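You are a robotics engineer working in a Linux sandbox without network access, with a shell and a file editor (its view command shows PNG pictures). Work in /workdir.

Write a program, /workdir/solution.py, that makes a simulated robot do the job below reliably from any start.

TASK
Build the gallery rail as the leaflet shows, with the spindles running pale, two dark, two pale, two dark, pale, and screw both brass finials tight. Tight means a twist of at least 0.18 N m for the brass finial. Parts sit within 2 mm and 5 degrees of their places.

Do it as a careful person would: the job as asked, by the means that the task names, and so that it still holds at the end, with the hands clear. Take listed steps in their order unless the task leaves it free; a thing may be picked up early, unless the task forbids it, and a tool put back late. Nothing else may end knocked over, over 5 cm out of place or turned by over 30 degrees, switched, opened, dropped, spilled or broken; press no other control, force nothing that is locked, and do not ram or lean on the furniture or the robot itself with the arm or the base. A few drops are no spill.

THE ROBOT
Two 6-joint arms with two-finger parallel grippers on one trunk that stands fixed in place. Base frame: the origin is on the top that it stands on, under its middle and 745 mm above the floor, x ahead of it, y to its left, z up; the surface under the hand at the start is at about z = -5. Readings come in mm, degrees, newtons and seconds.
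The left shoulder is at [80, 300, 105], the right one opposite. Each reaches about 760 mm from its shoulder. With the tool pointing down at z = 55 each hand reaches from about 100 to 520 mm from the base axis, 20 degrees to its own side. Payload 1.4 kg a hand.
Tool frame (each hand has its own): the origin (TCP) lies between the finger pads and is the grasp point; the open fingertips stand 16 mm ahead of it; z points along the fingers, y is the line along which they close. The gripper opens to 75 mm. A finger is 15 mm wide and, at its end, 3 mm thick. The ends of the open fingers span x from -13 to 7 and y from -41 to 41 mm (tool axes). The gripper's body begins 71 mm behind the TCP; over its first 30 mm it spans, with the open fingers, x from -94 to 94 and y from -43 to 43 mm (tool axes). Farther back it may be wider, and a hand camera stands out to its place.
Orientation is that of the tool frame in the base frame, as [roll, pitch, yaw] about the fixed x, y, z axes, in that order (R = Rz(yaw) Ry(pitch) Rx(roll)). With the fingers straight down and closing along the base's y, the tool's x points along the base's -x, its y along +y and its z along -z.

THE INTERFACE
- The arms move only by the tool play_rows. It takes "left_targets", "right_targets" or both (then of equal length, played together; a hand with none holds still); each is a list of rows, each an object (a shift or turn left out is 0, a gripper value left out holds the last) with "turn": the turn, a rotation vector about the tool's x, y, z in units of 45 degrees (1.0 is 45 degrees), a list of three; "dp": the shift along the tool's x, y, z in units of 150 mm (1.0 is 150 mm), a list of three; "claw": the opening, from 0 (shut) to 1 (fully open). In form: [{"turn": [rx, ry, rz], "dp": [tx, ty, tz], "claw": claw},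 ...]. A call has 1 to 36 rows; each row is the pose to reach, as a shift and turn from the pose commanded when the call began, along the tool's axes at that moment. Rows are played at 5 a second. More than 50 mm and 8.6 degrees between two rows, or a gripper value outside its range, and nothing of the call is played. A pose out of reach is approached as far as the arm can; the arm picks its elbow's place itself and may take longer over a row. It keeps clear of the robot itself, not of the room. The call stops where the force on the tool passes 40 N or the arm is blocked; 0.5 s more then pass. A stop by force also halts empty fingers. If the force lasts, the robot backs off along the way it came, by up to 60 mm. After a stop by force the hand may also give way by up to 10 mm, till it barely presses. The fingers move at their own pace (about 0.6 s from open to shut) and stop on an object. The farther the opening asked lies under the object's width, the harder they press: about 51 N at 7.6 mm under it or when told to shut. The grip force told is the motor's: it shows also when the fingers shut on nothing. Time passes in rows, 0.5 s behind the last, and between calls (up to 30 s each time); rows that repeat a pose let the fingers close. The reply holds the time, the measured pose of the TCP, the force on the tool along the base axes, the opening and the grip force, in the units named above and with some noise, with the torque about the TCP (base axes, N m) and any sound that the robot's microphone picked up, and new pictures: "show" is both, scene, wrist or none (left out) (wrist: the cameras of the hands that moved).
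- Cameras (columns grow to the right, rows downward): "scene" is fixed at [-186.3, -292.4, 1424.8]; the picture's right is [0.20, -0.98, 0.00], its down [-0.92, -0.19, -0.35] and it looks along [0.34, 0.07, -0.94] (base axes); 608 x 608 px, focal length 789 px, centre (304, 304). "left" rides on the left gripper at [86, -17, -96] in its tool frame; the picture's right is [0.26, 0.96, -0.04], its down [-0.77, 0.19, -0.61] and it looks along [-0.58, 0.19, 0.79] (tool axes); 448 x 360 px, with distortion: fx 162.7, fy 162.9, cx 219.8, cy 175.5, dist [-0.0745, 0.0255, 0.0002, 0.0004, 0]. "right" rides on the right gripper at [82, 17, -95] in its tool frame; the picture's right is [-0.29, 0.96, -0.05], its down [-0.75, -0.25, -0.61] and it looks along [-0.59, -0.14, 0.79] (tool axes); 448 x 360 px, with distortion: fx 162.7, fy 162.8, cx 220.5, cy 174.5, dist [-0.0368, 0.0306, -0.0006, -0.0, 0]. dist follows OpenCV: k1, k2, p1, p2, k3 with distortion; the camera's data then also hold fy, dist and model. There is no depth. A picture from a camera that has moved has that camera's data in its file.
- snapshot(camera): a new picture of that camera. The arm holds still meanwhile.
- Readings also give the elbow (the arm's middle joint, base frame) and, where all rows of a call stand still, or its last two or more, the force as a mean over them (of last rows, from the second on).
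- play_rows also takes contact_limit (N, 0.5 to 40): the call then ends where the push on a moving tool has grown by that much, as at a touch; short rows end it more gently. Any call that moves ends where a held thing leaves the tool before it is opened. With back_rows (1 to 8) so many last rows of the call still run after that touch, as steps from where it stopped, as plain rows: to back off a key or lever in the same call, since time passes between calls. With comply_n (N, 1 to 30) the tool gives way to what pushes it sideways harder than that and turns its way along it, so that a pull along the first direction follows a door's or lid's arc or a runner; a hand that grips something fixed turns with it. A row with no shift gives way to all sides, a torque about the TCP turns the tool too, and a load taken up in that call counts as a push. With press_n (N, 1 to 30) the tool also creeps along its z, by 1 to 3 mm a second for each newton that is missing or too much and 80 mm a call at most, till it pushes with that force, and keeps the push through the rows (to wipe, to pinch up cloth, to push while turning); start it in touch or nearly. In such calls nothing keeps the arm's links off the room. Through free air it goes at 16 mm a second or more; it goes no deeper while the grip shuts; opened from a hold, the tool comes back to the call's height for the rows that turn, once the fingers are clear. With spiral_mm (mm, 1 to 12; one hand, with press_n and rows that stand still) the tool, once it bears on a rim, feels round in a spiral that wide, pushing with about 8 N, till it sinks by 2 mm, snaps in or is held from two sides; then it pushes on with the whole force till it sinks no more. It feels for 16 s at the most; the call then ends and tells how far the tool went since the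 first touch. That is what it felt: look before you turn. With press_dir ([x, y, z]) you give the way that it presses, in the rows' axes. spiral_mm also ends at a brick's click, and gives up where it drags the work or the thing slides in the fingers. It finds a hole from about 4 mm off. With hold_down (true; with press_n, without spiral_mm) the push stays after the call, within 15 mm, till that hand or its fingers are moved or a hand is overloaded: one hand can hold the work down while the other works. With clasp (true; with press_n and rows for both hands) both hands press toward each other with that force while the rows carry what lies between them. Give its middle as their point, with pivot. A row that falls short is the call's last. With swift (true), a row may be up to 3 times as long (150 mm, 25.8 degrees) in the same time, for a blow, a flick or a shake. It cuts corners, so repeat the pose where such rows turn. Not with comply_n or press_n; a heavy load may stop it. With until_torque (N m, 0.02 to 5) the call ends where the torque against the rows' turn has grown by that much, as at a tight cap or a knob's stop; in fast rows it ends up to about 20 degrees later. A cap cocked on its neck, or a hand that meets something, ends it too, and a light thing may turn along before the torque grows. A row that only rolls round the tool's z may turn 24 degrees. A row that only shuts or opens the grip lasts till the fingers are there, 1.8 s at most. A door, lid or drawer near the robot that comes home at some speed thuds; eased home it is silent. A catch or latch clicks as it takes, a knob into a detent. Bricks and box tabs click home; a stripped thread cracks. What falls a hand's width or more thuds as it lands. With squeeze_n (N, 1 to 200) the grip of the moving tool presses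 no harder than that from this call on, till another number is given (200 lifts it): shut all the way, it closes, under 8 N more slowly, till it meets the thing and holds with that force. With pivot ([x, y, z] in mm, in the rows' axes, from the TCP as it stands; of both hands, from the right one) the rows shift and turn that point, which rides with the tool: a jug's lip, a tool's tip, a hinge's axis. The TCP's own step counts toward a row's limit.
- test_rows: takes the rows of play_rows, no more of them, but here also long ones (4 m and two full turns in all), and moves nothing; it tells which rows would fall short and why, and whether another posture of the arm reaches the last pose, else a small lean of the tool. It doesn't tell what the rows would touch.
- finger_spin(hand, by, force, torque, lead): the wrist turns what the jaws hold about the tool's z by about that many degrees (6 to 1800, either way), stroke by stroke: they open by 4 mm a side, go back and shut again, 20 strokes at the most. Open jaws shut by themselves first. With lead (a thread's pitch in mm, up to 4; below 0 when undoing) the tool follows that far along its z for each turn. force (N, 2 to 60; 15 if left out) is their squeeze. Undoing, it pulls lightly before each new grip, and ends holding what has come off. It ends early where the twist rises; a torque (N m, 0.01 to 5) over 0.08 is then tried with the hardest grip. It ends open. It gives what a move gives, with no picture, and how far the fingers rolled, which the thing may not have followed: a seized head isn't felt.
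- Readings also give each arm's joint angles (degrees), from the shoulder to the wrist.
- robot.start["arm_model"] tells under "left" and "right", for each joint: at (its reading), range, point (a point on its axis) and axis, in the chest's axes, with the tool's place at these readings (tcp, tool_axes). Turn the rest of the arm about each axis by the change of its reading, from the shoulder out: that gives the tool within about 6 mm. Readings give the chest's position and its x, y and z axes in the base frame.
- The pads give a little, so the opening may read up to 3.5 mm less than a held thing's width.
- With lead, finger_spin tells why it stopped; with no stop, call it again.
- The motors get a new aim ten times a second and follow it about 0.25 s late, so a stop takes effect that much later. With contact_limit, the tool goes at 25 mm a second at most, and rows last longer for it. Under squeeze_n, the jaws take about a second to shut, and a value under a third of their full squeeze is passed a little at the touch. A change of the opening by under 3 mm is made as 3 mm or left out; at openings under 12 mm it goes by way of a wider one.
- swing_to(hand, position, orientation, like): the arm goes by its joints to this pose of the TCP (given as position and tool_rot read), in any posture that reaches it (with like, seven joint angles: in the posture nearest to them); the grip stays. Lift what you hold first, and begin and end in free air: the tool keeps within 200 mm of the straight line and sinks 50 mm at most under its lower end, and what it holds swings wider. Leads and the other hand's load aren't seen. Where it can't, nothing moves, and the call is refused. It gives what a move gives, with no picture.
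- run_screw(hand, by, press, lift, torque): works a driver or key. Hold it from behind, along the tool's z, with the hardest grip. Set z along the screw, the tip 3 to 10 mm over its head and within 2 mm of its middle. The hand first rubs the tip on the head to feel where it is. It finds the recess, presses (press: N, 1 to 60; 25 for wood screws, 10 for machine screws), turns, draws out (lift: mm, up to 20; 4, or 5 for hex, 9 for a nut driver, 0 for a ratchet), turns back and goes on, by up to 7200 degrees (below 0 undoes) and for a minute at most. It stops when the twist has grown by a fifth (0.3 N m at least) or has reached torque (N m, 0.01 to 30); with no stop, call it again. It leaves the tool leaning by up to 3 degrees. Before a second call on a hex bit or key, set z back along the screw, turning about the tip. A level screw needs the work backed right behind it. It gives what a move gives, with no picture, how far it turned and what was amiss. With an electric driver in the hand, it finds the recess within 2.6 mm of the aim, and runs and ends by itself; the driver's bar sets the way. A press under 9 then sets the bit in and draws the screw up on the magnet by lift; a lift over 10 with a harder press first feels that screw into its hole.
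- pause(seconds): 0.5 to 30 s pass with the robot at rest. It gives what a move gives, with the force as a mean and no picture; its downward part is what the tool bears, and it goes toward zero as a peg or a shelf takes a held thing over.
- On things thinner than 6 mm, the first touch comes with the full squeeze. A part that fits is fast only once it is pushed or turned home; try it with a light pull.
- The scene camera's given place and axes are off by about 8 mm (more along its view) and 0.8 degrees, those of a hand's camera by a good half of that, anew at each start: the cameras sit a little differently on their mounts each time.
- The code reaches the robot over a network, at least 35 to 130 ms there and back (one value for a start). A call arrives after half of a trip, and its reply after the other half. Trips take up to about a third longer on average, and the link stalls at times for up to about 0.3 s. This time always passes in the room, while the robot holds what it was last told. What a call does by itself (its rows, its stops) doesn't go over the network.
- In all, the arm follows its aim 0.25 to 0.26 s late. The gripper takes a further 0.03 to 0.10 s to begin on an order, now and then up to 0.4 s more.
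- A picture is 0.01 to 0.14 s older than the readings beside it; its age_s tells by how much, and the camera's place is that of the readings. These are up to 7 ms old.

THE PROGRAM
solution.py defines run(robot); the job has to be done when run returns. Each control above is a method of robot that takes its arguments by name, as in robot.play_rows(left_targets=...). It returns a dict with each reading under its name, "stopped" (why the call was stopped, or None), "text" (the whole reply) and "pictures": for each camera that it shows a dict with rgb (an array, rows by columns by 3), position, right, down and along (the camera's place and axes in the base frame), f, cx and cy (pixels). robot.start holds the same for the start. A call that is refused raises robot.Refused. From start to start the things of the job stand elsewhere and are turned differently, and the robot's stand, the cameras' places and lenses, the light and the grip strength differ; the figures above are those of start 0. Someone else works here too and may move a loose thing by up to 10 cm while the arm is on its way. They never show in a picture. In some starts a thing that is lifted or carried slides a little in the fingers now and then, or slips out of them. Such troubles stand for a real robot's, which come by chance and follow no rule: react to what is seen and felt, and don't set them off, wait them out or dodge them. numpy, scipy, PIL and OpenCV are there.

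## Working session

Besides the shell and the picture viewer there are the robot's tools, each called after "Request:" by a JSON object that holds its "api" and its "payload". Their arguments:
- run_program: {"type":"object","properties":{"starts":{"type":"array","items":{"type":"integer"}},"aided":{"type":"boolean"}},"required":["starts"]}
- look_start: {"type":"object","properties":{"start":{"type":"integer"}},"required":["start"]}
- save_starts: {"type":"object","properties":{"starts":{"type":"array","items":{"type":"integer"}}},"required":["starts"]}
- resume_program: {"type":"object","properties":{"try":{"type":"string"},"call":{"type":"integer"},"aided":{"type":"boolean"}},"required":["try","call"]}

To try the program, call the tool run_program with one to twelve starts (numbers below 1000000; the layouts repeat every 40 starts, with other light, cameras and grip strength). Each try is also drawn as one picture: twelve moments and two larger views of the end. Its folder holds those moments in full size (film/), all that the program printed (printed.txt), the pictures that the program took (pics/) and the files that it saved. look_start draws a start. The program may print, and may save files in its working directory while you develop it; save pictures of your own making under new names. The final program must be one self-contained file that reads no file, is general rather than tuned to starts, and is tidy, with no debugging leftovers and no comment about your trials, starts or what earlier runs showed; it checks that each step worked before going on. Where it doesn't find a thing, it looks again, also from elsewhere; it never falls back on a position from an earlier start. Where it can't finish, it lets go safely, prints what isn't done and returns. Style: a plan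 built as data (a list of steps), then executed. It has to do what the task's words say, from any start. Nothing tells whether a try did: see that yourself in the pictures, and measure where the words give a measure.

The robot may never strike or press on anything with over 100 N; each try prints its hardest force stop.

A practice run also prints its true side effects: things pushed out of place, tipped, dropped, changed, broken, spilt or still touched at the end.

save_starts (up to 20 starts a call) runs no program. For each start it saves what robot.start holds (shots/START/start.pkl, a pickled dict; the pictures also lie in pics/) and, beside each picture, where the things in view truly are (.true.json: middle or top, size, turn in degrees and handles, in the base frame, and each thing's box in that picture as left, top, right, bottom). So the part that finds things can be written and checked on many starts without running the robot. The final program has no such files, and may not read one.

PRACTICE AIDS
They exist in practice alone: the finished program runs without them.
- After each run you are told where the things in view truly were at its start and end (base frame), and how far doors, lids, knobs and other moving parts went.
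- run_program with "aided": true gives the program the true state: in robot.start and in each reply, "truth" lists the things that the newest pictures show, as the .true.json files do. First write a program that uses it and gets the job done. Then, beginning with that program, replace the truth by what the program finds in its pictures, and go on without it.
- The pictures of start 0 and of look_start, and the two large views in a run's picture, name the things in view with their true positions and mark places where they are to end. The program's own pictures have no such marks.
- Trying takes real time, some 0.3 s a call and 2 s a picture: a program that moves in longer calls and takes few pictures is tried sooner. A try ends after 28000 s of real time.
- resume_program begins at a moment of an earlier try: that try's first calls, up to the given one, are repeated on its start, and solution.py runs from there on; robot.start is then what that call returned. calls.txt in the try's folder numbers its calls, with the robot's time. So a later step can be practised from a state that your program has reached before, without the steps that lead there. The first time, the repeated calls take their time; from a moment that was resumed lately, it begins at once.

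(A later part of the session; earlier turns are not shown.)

View /workdir/v/a.png

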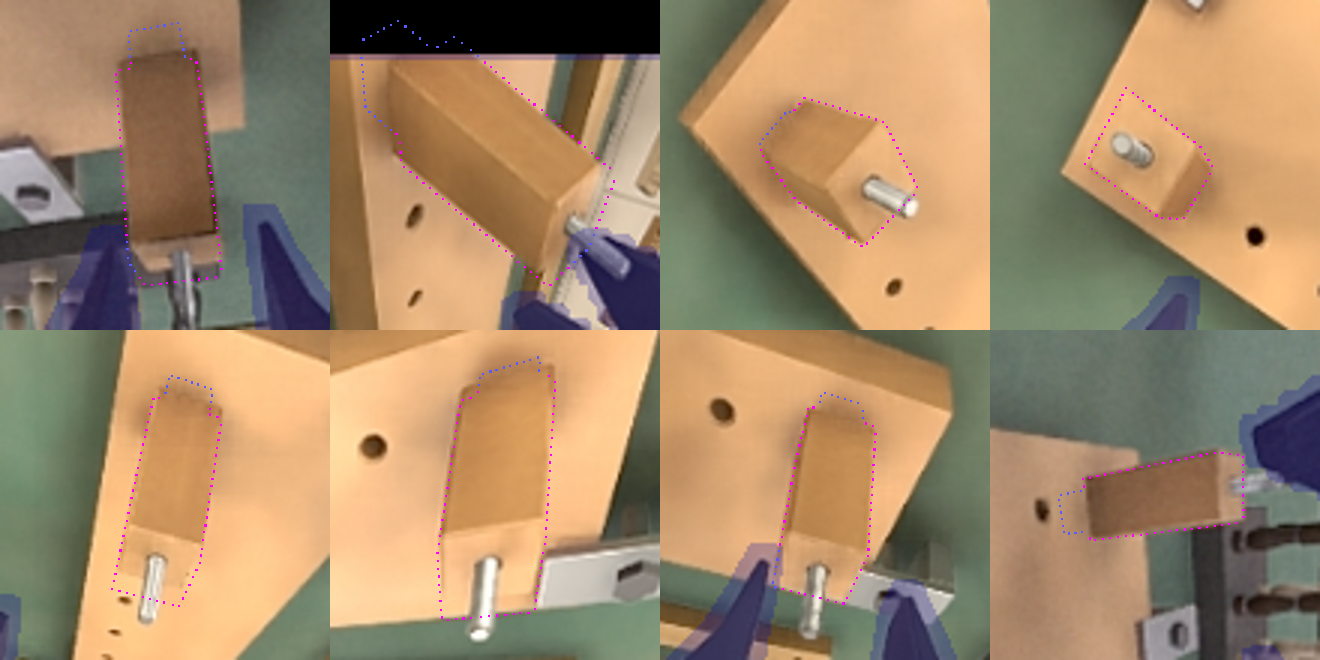

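```bash
cd /workdir && ls && wc -l src/*.py && cat src/a_head.py src/b_geometry.py src/c_kinematics.py
```

```text
build.py
cal1.pkl
cal1.py
cal2.pkl
cal2.py
cal3.py
cal4.py
cal5.py
db.pkl
db0.pkl
dev.py
ed.py
exp
fin.pkl
fin1.py
fin2.py
fin3.py
fin4.py
fin5.py
fin_res.pkl
lint.py
lst.py
mkdb.py
mkdb2.py
mkresume.py
pics
plantest.py
replay.py
rod1.py
runs
rv.py
sh1.py
shim.py
shots
solution.py
src
src_026
st.py
start0
t.py
t10.py
t11.py
t12.py
t2.py
t3.py
t4.py
t5.py
t6.py
t7.py
t8.py
t9.py
tr
v
    19 src/a_head.py
   147 src/b_geometry.py
   117 src/c_kinematics.py
    33 src/cam0.py
   131 src/d_shapes.py
   272 src/e_views.py
   103 src/f_calibration.py
    30 src/fit0.py
    91 src/g_paths.py
   263 src/h_arm.py
   267 src/i_survey.py
   163 src/j_routes.py
   138 src/k_sight.py
    34 src/kin0.py
   157 src/l_skills.py
   105 src/m_screwing.py
    78 src/n_recovery.py
   123 src/o_plan.py
  2271 total
"""Builds the gallery rail with two arms.

The clamped board is the reference for everything: each hand picture that shows it refines a
model of the arms' errors, and every part is found by fitting its known shape to pictures, both
where it lies and while it is held.  Lengths are in mm, angles in degrees, poses are 4 x 4.
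"""
import itertools
from contextlib import contextmanager, suppress
from dataclasses import dataclass, replace
from functools import reduce
from typing import Callable

import cv2
import numpy as np
from scipy import ndimage
from scipy.linalg import block_diag
from scipy.spatial.distance import cdist
from scipy.spatial.transform import Rotation


# ----------------------------------------------------------------------------- geometry

X, Y, UP = np.eye(3)
RANDOM = np.random.default_rng(0)


def norm(v):
    return np.linalg.norm(v, axis=-1)


def unit(v):
    v = np.asarray(v, float)
    return v / np.maximum(norm(v), 1e-12)[..., None]


def rotation(vector):
    """Rotation matrices from rotation vectors in degrees."""
    vector = np.radians(np.asarray(vector, float))
    return Rotation.from_rotvec(vector.reshape(-1, 3)).as_matrix().reshape(vector.shape + (3,))


def rotation_vector(matrix):
    matrix = np.asarray(matrix)[..., :3, :3]
    vector = Rotation.from_matrix(matrix.reshape(-1, 3, 3)).as_rotvec(degrees=True)
    return vector.reshape(matrix.shape[:-1])


def pose(axes=np.eye(3), origin=(0, 0, 0)):
    axes, origin = np.asarray(axes, float), np.asarray(origin, float)
    result = np.zeros(np.broadcast_shapes(axes.shape[:-2], origin.shape[:-1]) + (4, 4))
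    result[..., :3, :3], result[..., :3, 3], result[..., 3, 3] = axes, origin, 1
    return result


def shift(vector):
    return pose(origin=vector)


def turn(axis, angle):
    return pose(rotation(np.asarray(angle, float)[..., None] * axis))


def inverse(frame):
    axes = np.swapaxes(frame[..., :3, :3], -1, -2)
    return pose(axes, -(axes @ frame[..., :3, 3:])[..., 0])


def place(frame, points):
    """Points (n x 3) of a frame, or of each of several, in the outer frame."""
    return np.asarray(points, float) @ np.swapaxes(frame[..., :3, :3], -1, -2) + frame[..., None, :3, 3]


def origin(frame):
    return frame[..., :3, 3]


def nudged(frame, step):
    """The frame after a small turn and shift (six numbers) along its own axes."""
    return frame @ pose(rotation(step[..., :3]), step[..., 3:])


def difference(start, end):
    """The step that nudges one frame into another."""
    between = inverse(start) @ end
    return np.concatenate([rotation_vector(between), origin(between)], -1)


def blend(start, end, fractions):
    """Poses on the straight way between two poses."""
    fractions = np.asarray(fractions, float)[:, None]
    step = difference(start, end)
    return nudged(start, fractions * step)


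def flat(spots):
    """Level poses from x, y, z and heading."""
    spots = np.asarray(spots, float)
    return pose(rotation(spots[..., 3:] * UP), spots[..., :3])


def heading(frame):
    return np.degrees(np.arctan2(frame[..., 1, 0], frame[..., 0, 0]))


def angle_between(a, b):
    return np.degrees(np.arccos(np.clip((unit(a) * unit(b)).sum(-1), -1, 1)))


def grid(*axes):
    return np.array(list(itertools.product(*axes)), float)


@dataclass
class Box:
    frame: np.ndarray
    half: np.ndarray

    def moved(self, frame):
        return Box(frame @ self.frame, self.half)

    def corners(self):
        return place(self.frame, grid((-1, 1), (-1, 1), (-1, 1)) * self.half)

    def along_edges(self, count):
        """Points strewn along the twelve edges, from the middle and along the box's own axes."""
        steps = (np.arange(count)[:, None] + 0.5) * (0.8192, 0.6710, 0.5497, 0.4142) % 1
        free = np.searchsorted(np.cumsum(self.half ** 0.7) / (self.half ** 0.7).sum(), steps[:, 3])
        return self.half * np.where(np.eye(3)[free], 2 * steps[:, :3] - 1, np.sign(steps[:, :3] - 0.5))

    def distance(self, points):
        beyond = np.abs((points - origin(self.frame)) @ self.frame[:3, :3]) - self.half
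        return norm(np.maximum(beyond, 0)) + np.minimum(beyond.max(-1), 0)

    def entry(self, eye, rays, margin=0.0):
        """At what multiple of each ray from the eye the box begins; infinite where it is missed."""
        eye = (eye - origin(self.frame)) @ self.frame[:3, :3]
        rays = rays @ self.frame[:3, :3] + 1e-9
        middle, spread = np.moveaxis(-eye / rays, -1, 0), np.moveaxis((self.half + margin) / np.abs(rays), -1, 0)
        first, last = reduce(np.maximum, middle - spread), reduce(np.minimum, middle + spread)
        return np.where((first < last) & (last > 0), first, np.inf)


def box(low, high):
    low, high = np.array(low, float), np.array(high, float)
    return Box(shift((low + high) / 2), (high - low) / 2)


def ball_row(start, end, radius, count):
    """Balls (x, y, z, radius) in a row."""
    return np.column_stack([np.linspace(start, end, count), np.full(count, radius)])


def move_balls(frame, balls):
    centres = place(frame, balls[:, :3])
    return np.concatenate([centres, np.broadcast_to(balls[:, 3:], centres.shape[:-1] + (1,))], -1)



def climb(score, samples, spread, rounds=7, kept=30):
    """The best sample and its score, after breeding ever closer variations of the good ones."""
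    for number in range(rounds):
        best = samples[np.argsort(-score(samples))[:kept]]
        noise = RANDOM.normal(size=(12,) + best.shape) * spread * 0.7 ** number
        samples = np.vstack([best, *(best + noise)])
    scores = score(samples)
    return samples[scores.argmax()], scores.max()

# ----------------------------------------------------------------------------- the robot's shape

SIDES = {"left": 1, "right": -1}
JOINT_LOW = np.array([-148.0, -88, 2, -88, 2, -118])
JOINT_HIGH = np.array([173.0, 118, 175, 88, 178, 118])
SHOULDER_OUT, UPPER_ARM, WRIST = 20.0, 264.0, 74.05
FOREARM = np.array([-60.0, 0, 245])
HAND = np.array([44.0, 0, 166.3])
FULL_OPENING = 75.0
TOOL_DOWN = pose(np.diag([-1.0, 1, -1]))


def shoulder(side):
    return np.array([60.0, 300 * side, 105])


def joint_axes(side):
    return np.array([-side * UP, Y, Y, Y, -side * X, -side * UP])


def link_frames(side, joints):
    """The frames of the six links, the last with its origin at the TCP."""
    angles = np.asarray(joints, float) - [0, 0, 0, 0, 90, 0]
    offsets = np.array([shoulder(side), SHOULDER_OUT * X, UPPER_ARM * UP, FOREARM, WRIST * UP, 0 * X])
    steps = pose(rotation(angles[..., None] * joint_axes(side)), offsets)
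    frames = list(itertools.accumulate(np.moveaxis(steps, -3, 0), np.matmul))
    return frames[:5] + [frames[5] @ shift(HAND)]


def tool_pose(side, joints):
    return link_frames(side, joints)[5]


def joints_for(side, tool):
    """Joint angles for tool poses, whatever the joints' ranges; NaN beyond the arm's length."""
    wrist = origin(tool @ shift(-HAND)) - shoulder(side)
    swing = np.degrees(np.arctan2(wrist[..., 1], wrist[..., 0]))
    axes = turn(UP, -swing) @ tool
    yaw = np.degrees(np.arcsin(np.clip(-axes[..., 1, 2], -1, 1)))
    pitch = np.arctan2(axes[..., 0, 2], axes[..., 2, 2]) % (2 * np.pi)
    rest = turn(X, -yaw) @ turn(Y, -np.degrees(pitch)) @ axes
    roll = np.degrees(np.arctan2(rest[..., 1, 0], rest[..., 0, 0]))
    out = norm(wrist[..., :2]) - SHOULDER_OUT - WRIST * np.sin(pitch)
    up = wrist[..., 2] - WRIST * np.cos(pitch)
    length, crank = norm(FOREARM), np.arctan2(-FOREARM[0], FOREARM[2])
    cosine = (out ** 2 + up ** 2 - UPPER_ARM ** 2 - length ** 2) / (2 * UPPER_ARM * length)
    bend = np.where(np.abs(cosine) <= 1, np.arccos(np.clip(cosine, -1, 1)), np.nan)
    lean = np.arctan2(out, up) - np.arctan2(length * np.sin(bend), UPPER_ARM + length * np.cos(bend))
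    pitches = np.degrees([lean, bend + crank, pitch - lean - bend - crank])
    return np.stack([-side * swing, *pitches, 90 - side * yaw, -side * roll], -1)


def gravity_torques(side, joints):
    """Roughly what the arm's weight asks of its second to fifth joint, in N m."""
    frames, axes = link_frames(side, joints), joint_axes(side)
    masses = ((1, 1.5, (0, 0, 132)), (2, 1.0, (-50, 0, 120)), (3, 0.6, (-20, 0, 40)), (5, 0.9, (-44, 0, -110)))
    torques = np.zeros(np.shape(joints)[:-1] + (4,))
    for link, mass, centre in masses:
        middle = origin(frames[link]) + frames[link][..., :3, :3] @ centre
        for joint in range(1, min(link, 4) + 1):
            lever, axis = middle - origin(frames[joint]), frames[joint][..., :3, :3] @ axes[joint]
            torques[..., joint - 1] += 9.81e-3 * mass * (lever[..., 0] * axis[..., 1] - lever[..., 1] * axis[..., 0])
    return torques


# A finger by its cross sections along the tool's z: z, the x of its back edge, its thickness.
FINGER_FRONT = 7.0
FINGER_SECTIONS = ((16, -3, 3), (8, -10, 4), (1, -16, 5), (-7, -25, 7), (-16, -34, 9), (-26, -46, 13),
                   (-38, -68, 17), (-48, -94, 21), (-70, -94, 22))
PALM = box((-94, -45, -200), (9, 45, -62))


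def finger_balls():
    rows = []
    for z, back, thickness in FINGER_SECTIONS[:-2] + ((-57, -94, 22),):
        radius = max(thickness / 2, 2.0)
        y, z = thickness / 2, min(z, 16 - radius)
        count = min(int((FINGER_FRONT - back) / radius / 1.8) + 1, 5)
        rows.append(ball_row((back + radius, y, z), (FINGER_FRONT - radius, y, z), radius, count))
    return np.vstack(rows)


FINGER_BALLS = finger_balls()
PALM_BALLS = np.vstack([ball_row((-83, y, -85), (-4, y, -85), 15, 4) for y in (-32, 0, 32)]
                       + [ball_row((-44, 0, -108), (-44, 0, -166), 36, 3), [(-83, 0, -98, 18)]])
LINK_BALLS = (np.vstack([ball_row((0, 0, -80), (0, 0, -40), 42, 2), [(15, 0, 0, 50)]]),
              np.vstack([ball_row((0, 0, 55), (0, 0, 215), 40, 5), [(0, 0, UPPER_ARM, 55)]]),
              np.vstack([ball_row((-60, 0, 70), (-60, 0, 200), 40, 4), [(-45, 0, 20, 55)]]),
              np.array([(0, 0, 0, 47), (-45, 0, 25, 38), (-52, 0, WRIST, 40)]))
TRUNK_BALLS = np.vstack([[(0, 0, 10, 58), (0, 0, 60, 42)], ball_row((-15, 0, 100), (-150, 0, 620), 30, 14),
                         ball_row((-150, 0, 650), (-130, 0, 740), 30, 3),
                         ball_row((-80, -35, 780), (-80, 35, 780), 75, 2)])
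FOOT_PLATES = [box((24, 300 * side - 100, -12), (96, 300 * side + 100, 5)) for side in SIDES.values()]


def hand_balls(side, opening):
    """Balls that cover the fingers, the palm and the camera, in the tool frame."""
    finger = FINGER_BALLS + (0, opening / 2, 0, 0)
    camera = [ball_row((5, -3 * side, -120), (65, -14 * side, -113), 10, 4), [(92, -18 * side, -108, 20)]]
    return np.vstack([finger, finger * (1, -1, 1, 1), PALM_BALLS] + camera)


def hand_outlines(opening):
    """Corner points of convex pieces that make up the fingers and the palm, in the tool frame."""
    sections = [grid((back, FINGER_FRONT), (opening / 2, opening / 2 + thickness), (z,))
                for z, back, thickness in FINGER_SECTIONS]
    pieces = [np.vstack(pair) for pair in zip(sections, sections[1:])]
    return pieces + [piece * (1, -1, 1) for piece in pieces] + [PALM.corners()]


def arm_balls(side, stand, joints, carried):
    """Balls that cover the links, followed by those given in the tool frame."""
    frames = stand @ np.array(link_frames(side, joints))
    parts = [move_balls(frame, balls) for frame, balls in zip(frames, LINK_BALLS)]
    return np.concatenate(parts + [move_balls(frames[5], carried)], -2)
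```

```bash
cd /workdir && cat src/d_shapes.py src/e_views.py
```

```text
# ----------------------------------------------------------------------------- the things of the job

@dataclass(eq=False)
class Shape:
    """A kind of thing.  Its frame stands on the middle of its foot, with z along its axis."""
    name: str
    colour: str                 # which of a view's colour maps shows it
    pieces: list                # corner points of its convex pieces
    boxes: list                 # what a hand must keep clear of
    stances: list               # how it can rest, as its frame in a level frame on the table
    twins: np.ndarray           # the turns that leave it looking the same
    marks: tuple = ()           # rims of holes: points, the ways into the holes, the faces they are in

    def __post_init__(self):
        corners = np.vstack(self.pieces)
        self.bounds = box(corners.min(0), corners.max(0))
        self.middle, self.size = origin(self.bounds.frame), 2 * self.bounds.half
        count = 40 + int(self.size.max() / 4)
        rim = self.bounds.along_edges(count)
        self.around = self.middle + rim + np.sign(rim) * (np.abs(rim) == self.bounds.half) * self.depths(count)
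        rim = self.bounds.along_edges(count)
        nearest = corners[norm(rim[:, None] + self.middle - corners).argmin(1)] - self.middle
        rim = rim if len(self.pieces) == 1 else nearest
        self.inside = self.middle + np.sign(rim) * np.maximum(np.abs(rim) - self.depths(count), 0)
        radius = max(self.size.min() / 2, 3)
        tip = self.bounds.half * (self.size == self.size.max()) * (1 - radius / self.size.max())
        self.balls = ball_row(self.middle - tip, self.middle + tip, np.median(self.bounds.half) * 1.15,
                              int(self.size.max() / radius / 1.5) + 1)

    def depths(self, count):
        """Distances from the surface for probes, from close to it to as far as suits the size."""
        return np.geomspace(2, 4 + np.median(self.size) / 4, count)[:, None]


@dataclass(eq=False)
class Thing:
    shape: Shape
    frame: np.ndarray
    label: str = ""
    wear: np.ndarray = 0.0      # added costs of the grips that have been used on it
    turned: float = 0.0         # how far it has been screwed down
    doubtful: bool = False      # it may not be where the frame says
    misfits: int = 0            # how often it did not go all the way into a seat
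    false_alarms: int = 0       # how often it was missed and then found in the same place

    def least_share(self):
        """How much of its outline has to show for it to count as seen."""
        return (0.62 if self.shape is FINIAL else 0.5) * 0.75 ** self.false_alarms

    def boxes(self):
        return [part.moved(self.frame) for part in self.shape.boxes]

    def middle(self):
        return origin(self.frame @ shift(self.shape.middle))

    def probes(self):
        return place(self.frame, self.shape.inside)

    def contents(self):
        return [Thing(SPINDLE, self.frame @ shift(hole)) for hole in BLOCK_HOLES if self.shape is SPINDLE_BLOCK]


def circle(count):
    return rotation(np.arange(count)[:, None] * 360 / count * UP)[:, :, 0]


def turned(*sections):
    """Convex pieces of a turned part, each from its heights and radii."""
    return [np.vstack([circle(20) * radius + height * UP for height, radius in section]) for section in sections]


def upright(width, depth, bottom, top):
    return box((-width / 2, -depth / 2, bottom), (width / 2, depth / 2, top))


def spins(count):
    return turn(UP, np.arange(count) * 360 / count)


def lying(length, radius):
    return shift((-length / 2, 0, radius)) @ turn(Y, 90)


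def rims(centres, radius, face, square=False):
    """Marks for round or square holes in a face that looks up (1) or down (-1)."""
    ways = np.repeat(circle(4), 2, 0) if square else circle(8)
    along = np.cross(ways, UP) * np.resize([0.45, -0.45], 8)[:, None] * square
    points = np.vstack([centre + (ways + along) * radius for centre in np.array(centres, float)])
    return points, np.tile(-ways, (len(centres), 1)), np.tile(face * UP, (len(points), 1))


def boxy(name, colour, boxes, stances, twins, *marks):
    return Shape(name, colour, [part.corners() for part in boxes], boxes, stances, twins,
                 tuple(np.vstack(column) for column in zip(*marks)))


AS_IS = np.eye(4)
HOLES = [np.array([40.0 * number - 140, 0, 0]) for number in range(8)]
RODS = [np.array([-180.0, 0, 0]), np.array([180.0, 0, 0])]
BOARD_THICKNESS, ROD_TOP, POST_HEIGHT, RAIL_THICKNESS = 28.0, 87.0, 60.0, 16.0
TABLE, SPINDLE_TENON, TOP_TENON, POST_TENON = -BOARD_THICKNESS, 15.0, 8.0, 17.0
PARTS_TOP = TABLE + 92          # no loose part stands higher
LEAD_IN, PITCH = 5.0, 1.0       # how far a finial slips over its rod unturned, and how far a turn takes it
BLOCK_HOLES = [np.array([x, y, 24 - SPINDLE_TENON]) for x in (-25.0, 25.0) for y in (-66, -22, 22, 66)]

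BOARD = boxy("board", "warm", [box((-215, -25, -BOARD_THICKNESS), (215, 85, 0))], [], spins(1))
BOARD_TOP = boxy("board top", "warm", [box((-215, -25, -0.01), (215, 85, 0))], [], spins(1),
                 rims(HOLES, 4.2, 1), rims(RODS, 8.2, 1, square=True))
CLAMPS = boxy("clamps", "any", [upright(66, 32, -BOARD_THICKNESS, 18).moved(shift((x, 67, 0))) for x in (-231, 231)],
              [], spins(1))
ROD = Shape("rod", "any", turned([(0, 2.9), (ROD_TOP, 2.9)]), [upright(6, 6, 0, ROD_TOP)], [], spins(1))
SPINDLE = Shape("spindle", "any",
                turned([(0, 2.6), (1.5, 4), (15, 4)], [(15, 8), (21.5, 8), (24, 5)],
                       [(24, 4.8), (30, 7.3), (35, 8), (42, 7.2), (57, 4.6)], [(57, 5.5), (60, 5.5)],
                       [(60, 7), (75, 7)], [(75, 4), (81.5, 4), (83, 2.6)]),
                [upright(8, 8, 0, 83), upright(15, 15, 15, 75)], [lying(83, 8)], spins(24))
POST = boxy("post", "warm", [upright(24, 24, POST_TENON, 77), upright(16, 16, 0, POST_TENON)],
            [AS_IS, lying(77, 12), shift(77 * UP) @ turn(X, 180)], spins(4))
RAIL = boxy("rail", "warm", [upright(400, 26, 0, RAIL_THICKNESS)], [AS_IS], spins(2),
            rims([rod + RAIL_THICKNESS * UP for rod in RODS], 3.5, 1))
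FINIAL = Shape("finial", "warm",
               turned([(0.6, 10.5), (3.2, 10.5), (5.6, 7)], [(5.6, 6.8), (10, 6.8)],
                      [(10, 6.8), (13.5, 10.6), (17.5, 12.2), (25.5, 12.2), (30, 10.4), (33.6, 6.6), (37.4, 0.6)]),
               [upright(22, 22, 0, 36)], [lying(38, 13), AS_IS], spins(24))
GALLERY = boxy("gallery", "warm", [upright(400, 26, 0, POST_HEIGHT + RAIL_THICKNESS)], [], spins(1))
SPINDLE_BLOCK = boxy("spindle block", "any", [upright(90, 176, 0, 24)], [AS_IS], spins(2))
POST_BLOCK = boxy("post block", "dark", [upright(110, 60, 0, 24)],
                  [AS_IS, shift((0, 12, 30)) @ turn(X, 90), lying(24, 55)], spins(2))
LEAFLET = boxy("leaflet", "bright", [upright(420, 4, 0, 304)], [turn(X, -30)], spins(1))
LEAFLET.boxes.append(box((-210, 0, 0), (210, 195, 6)).moved(turn(X, 30)))

# ----------------------------------------------------------------------------- pictures

TINTS = np.array([[1, 0, 0.06], [-1, 0.3, 0.06], [0, -0.3, 0.06]], np.float32)
GAMMA, EDGE_NOISE, EDGE_BIAS = 2.2, 0.45, 0.25
NEAREST = 12.0


def ramp(image, low, high):
    """From -1 at the low value to 1 at the high one."""
    return np.clip(2 * (image - low) / (high - low) - 1, -1, 1)


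def excess(one, other):
    """By what share one colour channel outweighs another."""
    return (one - other) / (np.abs(one + other) + 20)


def camera_pose(picture):
    left, _, right = np.linalg.svd(np.column_stack([picture[axis] for axis in ("right", "down", "along")]))
    return pose(left @ right, picture["position"])


class View:
    """A picture without lens distortion, its camera's pose, and where the robot fills it."""

    def __init__(self, picture, frame, arm=None, joints=None):
        self.frame, self.arm, self.joints, self.anchored = frame, arm, joints, False
        self.slack = 0.01           # by how many pixels it may disagree with other views
        self.focal = picture["f"]
        self.centre = np.array([picture["cx"], picture["cy"]])
        height, width = picture["rgb"].shape[:2]
        self.size = np.array([width, height])
        lens, plain = (np.array([[self.focal, 0, self.centre[0]], [0, fy, self.centre[1]], [0, 0, 1]])
                       for fy in (picture.get("fy", self.focal), self.focal))
        columns, rows = cv2.initUndistortRectifyMap(lens, np.array(picture.get("dist", np.zeros(5)), float), None,
                                                    plain, (width, height), cv2.CV_32FC1)
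        self.rgb = cv2.remap(picture["rgb"].astype(np.float32), columns, rows, cv2.INTER_CUBIC)
        self.tints = 55 * (np.maximum(self.rgb, 0) / 120) ** GAMMA @ TINTS
        self.gold = excess(self.rgb[..., 1:2], self.rgb[..., 2:]) * np.float32([9, 0, 0])
        self.blind = ((columns < 2) | (rows < 2) | (columns > width - 3) | (rows > height - 3)).astype(np.uint8)
        self.blind[[0, 1, -2, -1]] = self.blind[:, [0, 1, -2, -1]] = 1

    @property
    def eye(self):
        return origin(self.frame)

    def local(self, points):
        return (points - self.eye) @ self.frame[:3, :3]

    def flatten(self, local):
        """Pixels of points in the camera's frame; far outside the picture for those behind it."""
        depth = local[..., 2:]
        return np.where(depth > 1, local[..., :2] / np.maximum(depth, 1) * self.focal + self.centre, -1e4)

    def project(self, points):
        return self.flatten(self.local(points))

    def look_up(self, image, pixels):
        cells = np.clip(pixels + 0.5, 0, self.size - 1).astype(int)
        return image[cells[..., 1], cells[..., 0]]

    def hull(self, corners):
        """The corners of a convex piece that outline it, in order and in the camera's frame."""
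        local = self.local(corners)
        ahead, behind = local[local[:, 2] >= NEAREST], local[local[:, 2] < NEAREST]
        if len(ahead) and len(behind):
            share = (ahead[:, None, 2:] - NEAREST) / (ahead[:, None, 2:] - behind[:, 2:])
            ahead = np.vstack([ahead, *(ahead[:, None] + share * (behind - ahead[:, None]))])
        if len(ahead) < 3:
            return None
        return ahead[cv2.convexHull(self.flatten(ahead).astype(np.float32), returnPoints=False)[:, 0]]

    def mask(self, pieces, balls=(), margin=2):
        """The pixels that convex pieces and balls fill."""
        image = np.zeros(self.blind.shape, np.uint8)
        for hull in map(self.hull, pieces):
            if hull is not None:
                cv2.fillConvexPoly(image, np.round(self.flatten(hull)).astype(np.int32), 1)
        for ball in balls:
            way = unit(ball[:3] - self.eye)
            side = unit(np.cross(way, (0.6, 0.1, 0.8)))
            hull = self.hull(ball[:3] + ball[3] * 1.05 * circle(12)[:, :2] @ (side, np.cross(way, side)))
            if hull is not None:
                cv2.fillConvexPoly(image, np.round(self.flatten(hull)).astype(np.int32), 1)
        return cv2.dilate(image, np.ones((2 * margin + 1,) * 2, np.uint8))

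    def colour_map(self, colour, known=()):
        """1 where the picture has that colour, -1 where it has not, 0 on the robot and on known things."""
        red, green, blue = np.moveaxis(cv2.GaussianBlur(self.rgb, (0, 0), 0.7), -1, 0)
        redness, yellowness = excess(red, green), excess(green, blue)
        table = (self.blind == 0) & (redness <= np.percentile(redness[self.blind == 0], 25))
        redness, yellowness = redness - np.median(redness[table]), yellowness - np.median(yellowness[table])
        brightness = green / np.median(green[table])
        image = ramp(redness, 0.03, 0.07)
        if colour == "warm":
            image = np.minimum(image, ramp(redness + yellowness / 2, 0.08, 0.16))
        elif colour == "dark":
            image = np.minimum(image, ramp(brightness, 1.0, 0.8))
        elif colour == "bright":
            image = np.minimum(image, ramp(brightness, 0.7, 1.0))
        pieces = [place(thing.frame, piece) for thing in known for piece in thing.shape.pieces]
        return image * (1 - (self.blind | self.mask(pieces, margin=3)))

    def hole_map(self):
        """1 on small dark spots within brighter wood, fading over a few pixels around them."""
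        red = cv2.GaussianBlur(self.rgb[..., 0], (0, 0), 0.7)
        around = cv2.morphologyEx(red, cv2.MORPH_CLOSE, np.ones((11, 11)))
        wood = cv2.blur(self.colour_map("warm"), (13, 13)) > 0.5
        spots = wood & (red < 0.8 * around) & (red == ndimage.minimum_filter(red, 7))
        return 1 / (1 + (ndimage.distance_transform_edt(~spots) / 4) ** 2) * (1 - self.blind)

    def hidden(self, points, things):
        """Which points lie outside the picture, on the robot, or behind one of the things."""
        hidden = self.look_up(self.blind, self.project(points)) > 0
        for thing in things:
            for part in thing.boxes():
                hidden |= part.entry(self.eye, points - self.eye, margin=2.0) < 0.98
        return hidden

    def presence(self, image, shape, frames):
        """1 where the colour map shows the shape at a pose and stops at its outline, -1 where it is not there."""
        between = inverse(self.frame) @ frames
        probes = self.look_up(image, self.flatten(place(between, shape.inside)))
        inside = probes.sum(-1) / np.maximum(np.abs(probes).sum(-1), 0.4 * len(shape.inside))
        likely = inside > 0
        eyes = origin(inverse(between[likely]))[:, None]
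        clear = np.isinf(shape.bounds.entry(eyes, shape.around - eyes, margin=1.0))
        probes = self.look_up(image, self.flatten(place(between[likely], shape.around))) * clear
        inside[likely] *= np.maximum(-probes, 0).sum(-1) / np.maximum(np.abs(probes).sum(-1), 0.15 * len(shape.around))
        return inside

    def coverage(self, image, shape, expected):
        """A score for poses near the expected one: how much of the colour the shape's box covers there."""
        core = self.mask([place(expected, shape.bounds.corners())]) * (1 - self.blind)
        pixels = np.argwhere(ndimage.maximum_filter(core, 71) * (image != 0))[:, ::-1]
        sample = pixels[RANDOM.permutation(len(pixels))[:2000]]
        rays = np.column_stack([sample - self.centre, np.full(len(sample), self.focal)])
        values = self.look_up(image, sample) * len(pixels) / max(len(sample), 1) / max(core.sum(), 500)

        def score(frames):
            cameras = inverse(frames) @ self.frame
            ways = rays @ np.swapaxes(cameras[:, :3, :3], 1, 2)
            return np.isfinite(shape.bounds.entry(origin(cameras)[:, None], ways)) @ values

        return score

    def outline(self, shape, frame):
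        """Points of the shape, in its own frame, where the picture should show an edge, and the ways out."""
        hulls = [hull for hull in (self.hull(place(frame, piece)) for piece in shape.pieces) if hull is not None]
        points, normals, borders = [np.zeros((0, 3))], [np.zeros((0, 2))], []
        for hull in hulls:
            pixels = self.flatten(hull)
            outward = unit((np.roll(pixels, -1, 0) - pixels)[:, ::-1] * (1, -1))
            borders.append((outward, (outward * pixels).sum(-1)))
            lengths = np.append(0, np.cumsum(norm(np.roll(hull, -1, 0) - hull)))
            stations = np.linspace(0, lengths[-1], 200 + int(lengths[-1]), endpoint=False)
            rim = np.column_stack([np.interp(stations, lengths[:-1], column, period=lengths[-1]) for column in hull.T])
            walked = np.cumsum(norm(np.diff(np.clip(self.flatten(rim), 0, self.size), axis=0)))
            chosen = np.flatnonzero(np.diff(walked // (2 + walked[-1] / 300), prepend=0))
            points.append(rim[chosen])
            normals.append(outward[np.searchsorted(lengths, stations[chosen], "right") - 1])
        points, normals = np.vstack(points), np.vstack(normals)
        beside = self.flatten(points) + 1.5 * normals
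        for outward, reach in borders:
            free = (beside @ outward.T - reach).max(-1) > 0.7
            points, normals, beside = points[free], normals[free], beside[free]
        return place(inverse(frame) @ self.frame, points), normals

    def rims(self, shape, frame):
        """The shape's marks that face the camera, as points in its own frame and ways out in the picture."""
        points, ways, faces = shape.marks
        facing = (unit(origin(inverse(frame) @ self.frame) - points) * faces).sum(-1) > 0.25
        points, ways, faces = points[facing], ways[facing], faces[facing]
        here, along, out = (self.project(place(frame, points + step)) for step in (0, np.cross(ways, faces), ways))
        normals = unit((along - here)[:, ::-1] * (1, -1))
        return points, normals * np.sign((normals * (out - here)).sum(-1))[:, None]

    def edges(self, shape, pixels, normals, reach):
        """How far along each normal the colour leaves that of the inside, and whether it clearly does."""
        offsets = np.arange(-reach - 2, reach + 2.1, 0.5)
        spots = (pixels[:, None] + offsets[:, None] * normals[:, None]).astype(np.float32)
        tints = self.gold if shape is FINIAL else self.tints
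        profile = cv2.remap(tints, spots[..., 0], spots[..., 1], cv2.INTER_LINEAR)
        own = 9 * X if shape is FINIAL else np.median(self.look_up(tints, pixels - min(reach, 3) * normals), 0)
        slope = ndimage.gaussian_filter1d(profile, 1.4, axis=1, order=1)
        strength = norm(slope)
        peak = (strength >= np.roll(strength, 1, 1)) & (strength > np.roll(strength, -1, 1))
        merit = strength * peak * (((profile - own) * slope).sum(-1) > 0) * np.exp(-(offsets / reach) ** 2)
        merit[:, np.abs(offsets) > reach] = 0
        rows, best = np.arange(len(pixels)), np.clip(merit.argmax(1), 1, len(offsets) - 2)
        before, at, after = (strength[rows, best + step] for step in (-1, 0, 1))
        between = np.clip((before - after) / np.minimum(before - 2 * at + after, -1e-6) / 2, -1, 1)
        return offsets[best] + between / 2, (merit[rows, best] > 0) & (at > 0.15 + 0.05 * profile[..., 2].max(1))


@dataclass
class Fit:
    frame: np.ndarray
    information: np.ndarray     # what the pictures alone tell about a step of the frame
    in_sight: int               # how many points of the outline should show
    matched: int                # how many of them lie on an edge

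    @property
    def share(self):
        return self.matched / max(self.in_sight, 1)


def looseness(turns, shifts):
    """The information of a guess that may be off by these angles and lengths along its own axes."""
    return np.diag(np.concatenate([np.broadcast_to(turns, 3), np.broadcast_to(shifts, 3)]) ** -2.0)


def steadfast(way):
    """The information that a guess is right along this direction."""
    step = np.append(np.zeros(3), unit(way))
    return 10 * np.outer(step, step)


def compare(view, shape, frame, stance, others, reach, skew):
    """How far the clear edges are off the outline, how steps and the view's skew move it, and its points in sight."""
    points, normals = view.outline(shape, frame @ stance)
    if shape.marks and reach <= 3:
        points, normals = map(np.vstack, zip((points, normals), view.rims(shape, frame @ stance)))
    visible = ~view.hidden(place(frame @ stance, points), others)
    if not visible.any():
        return np.zeros(0), np.zeros((0, 6)), np.zeros((0, 3)), 0
    points, normals = place(stance, points[visible]), normals[visible]
    moved = view.project(place(nudged(frame, np.vstack([np.zeros(6), np.eye(6) * 0.01])), points))
    offsets, clear = view.edges(shape, moved[0] + skew[:2] + skew[2] * normals, normals, reach)
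    slopes = ((moved[1:] - moved[0]) * normals).sum(-1).T / 0.01
    return offsets[clear], slopes[clear], np.column_stack([normals, np.ones(len(points))])[clear], len(points)


def fit(views, shape, guess, prior, others, reaches=(4, 3, 2, 2), stance=AS_IS, start=np.zeros(6)):
    """The frame near the guess in which the shape, standing in that stance, lies on the views' edges.

    Each view has a skew of its own: a shift within its slack, and a widening of all outlines.
    """
    frame, skews = nudged(guess, start), np.zeros((len(views), 3))
    prior = block_diag(prior, *(np.diag(np.array([view.slack, view.slack, EDGE_BIAS]) ** -2) for view in views))
    for reach in reaches:
        misses, slopes, skewing, counts = zip(*(compare(view, shape, frame, stance, others, reach, skew)
                                                for view, skew in zip(views, skews)))
        rows, misses = np.hstack([np.vstack(slopes), block_diag(*skewing)]), np.concatenate(misses)
        step, pull = np.zeros(len(prior)), prior @ np.append(difference(frame, guess), -skews)
        for scale in (reach, reach / 2, reach / 4, reach / 4):
            weights = 1 / (1 + ((misses - rows @ step) / scale) ** 2) / (EDGE_NOISE * reach / 2) ** 2
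            covariance = np.linalg.inv(rows.T * weights @ rows + prior)
            step = covariance @ (rows.T * weights @ misses + pull)
        frame, skews = nudged(frame, step[:6]), skews + step[6:].reshape(-1, 3)
        skews[:, 2] = np.clip(skews[:, 2], -2 * EDGE_BIAS, 2 * EDGE_BIAS)
    matched = int((np.abs(misses - rows @ step) < 1).sum())
    return Fit(frame, np.linalg.inv(covariance[:6, :6]) - prior[:6, :6], sum(counts), matched)


def best_fit(views, shape, guess, prior, others, stance=AS_IS, starts=20):
    """The best of several fits that start all over the guess's leeway, and then all along its widest axis."""
    def merit(result):
        step = difference(guess, result.frame)
        return result.matched * (3 - 1 / max(result.share, 0.1)) - step @ prior @ step

    def best_step(steps):
        fits = (fit(views, shape, guess, prior, others, (4, 3, 3, 2), stance, step) for step in steps)
        return difference(guess, max(fits, key=merit).frame)

    spread = np.linalg.inv(prior)
    step = best_step(RANDOM.multivariate_normal(np.zeros(6), spread, starts) * np.linspace(0, 1.4, starts)[:, None])
    widest = 3 + np.diag(spread)[3:].argmax()
    count = int(0.7 * np.sqrt(spread[widest, widest]))
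    step = best_step(step + 4 * np.arange(-count, count + 1)[:, None] * np.eye(6)[widest])
    return fit(views, shape, guess, prior, others, (3, 2, 2), stance, step)
```

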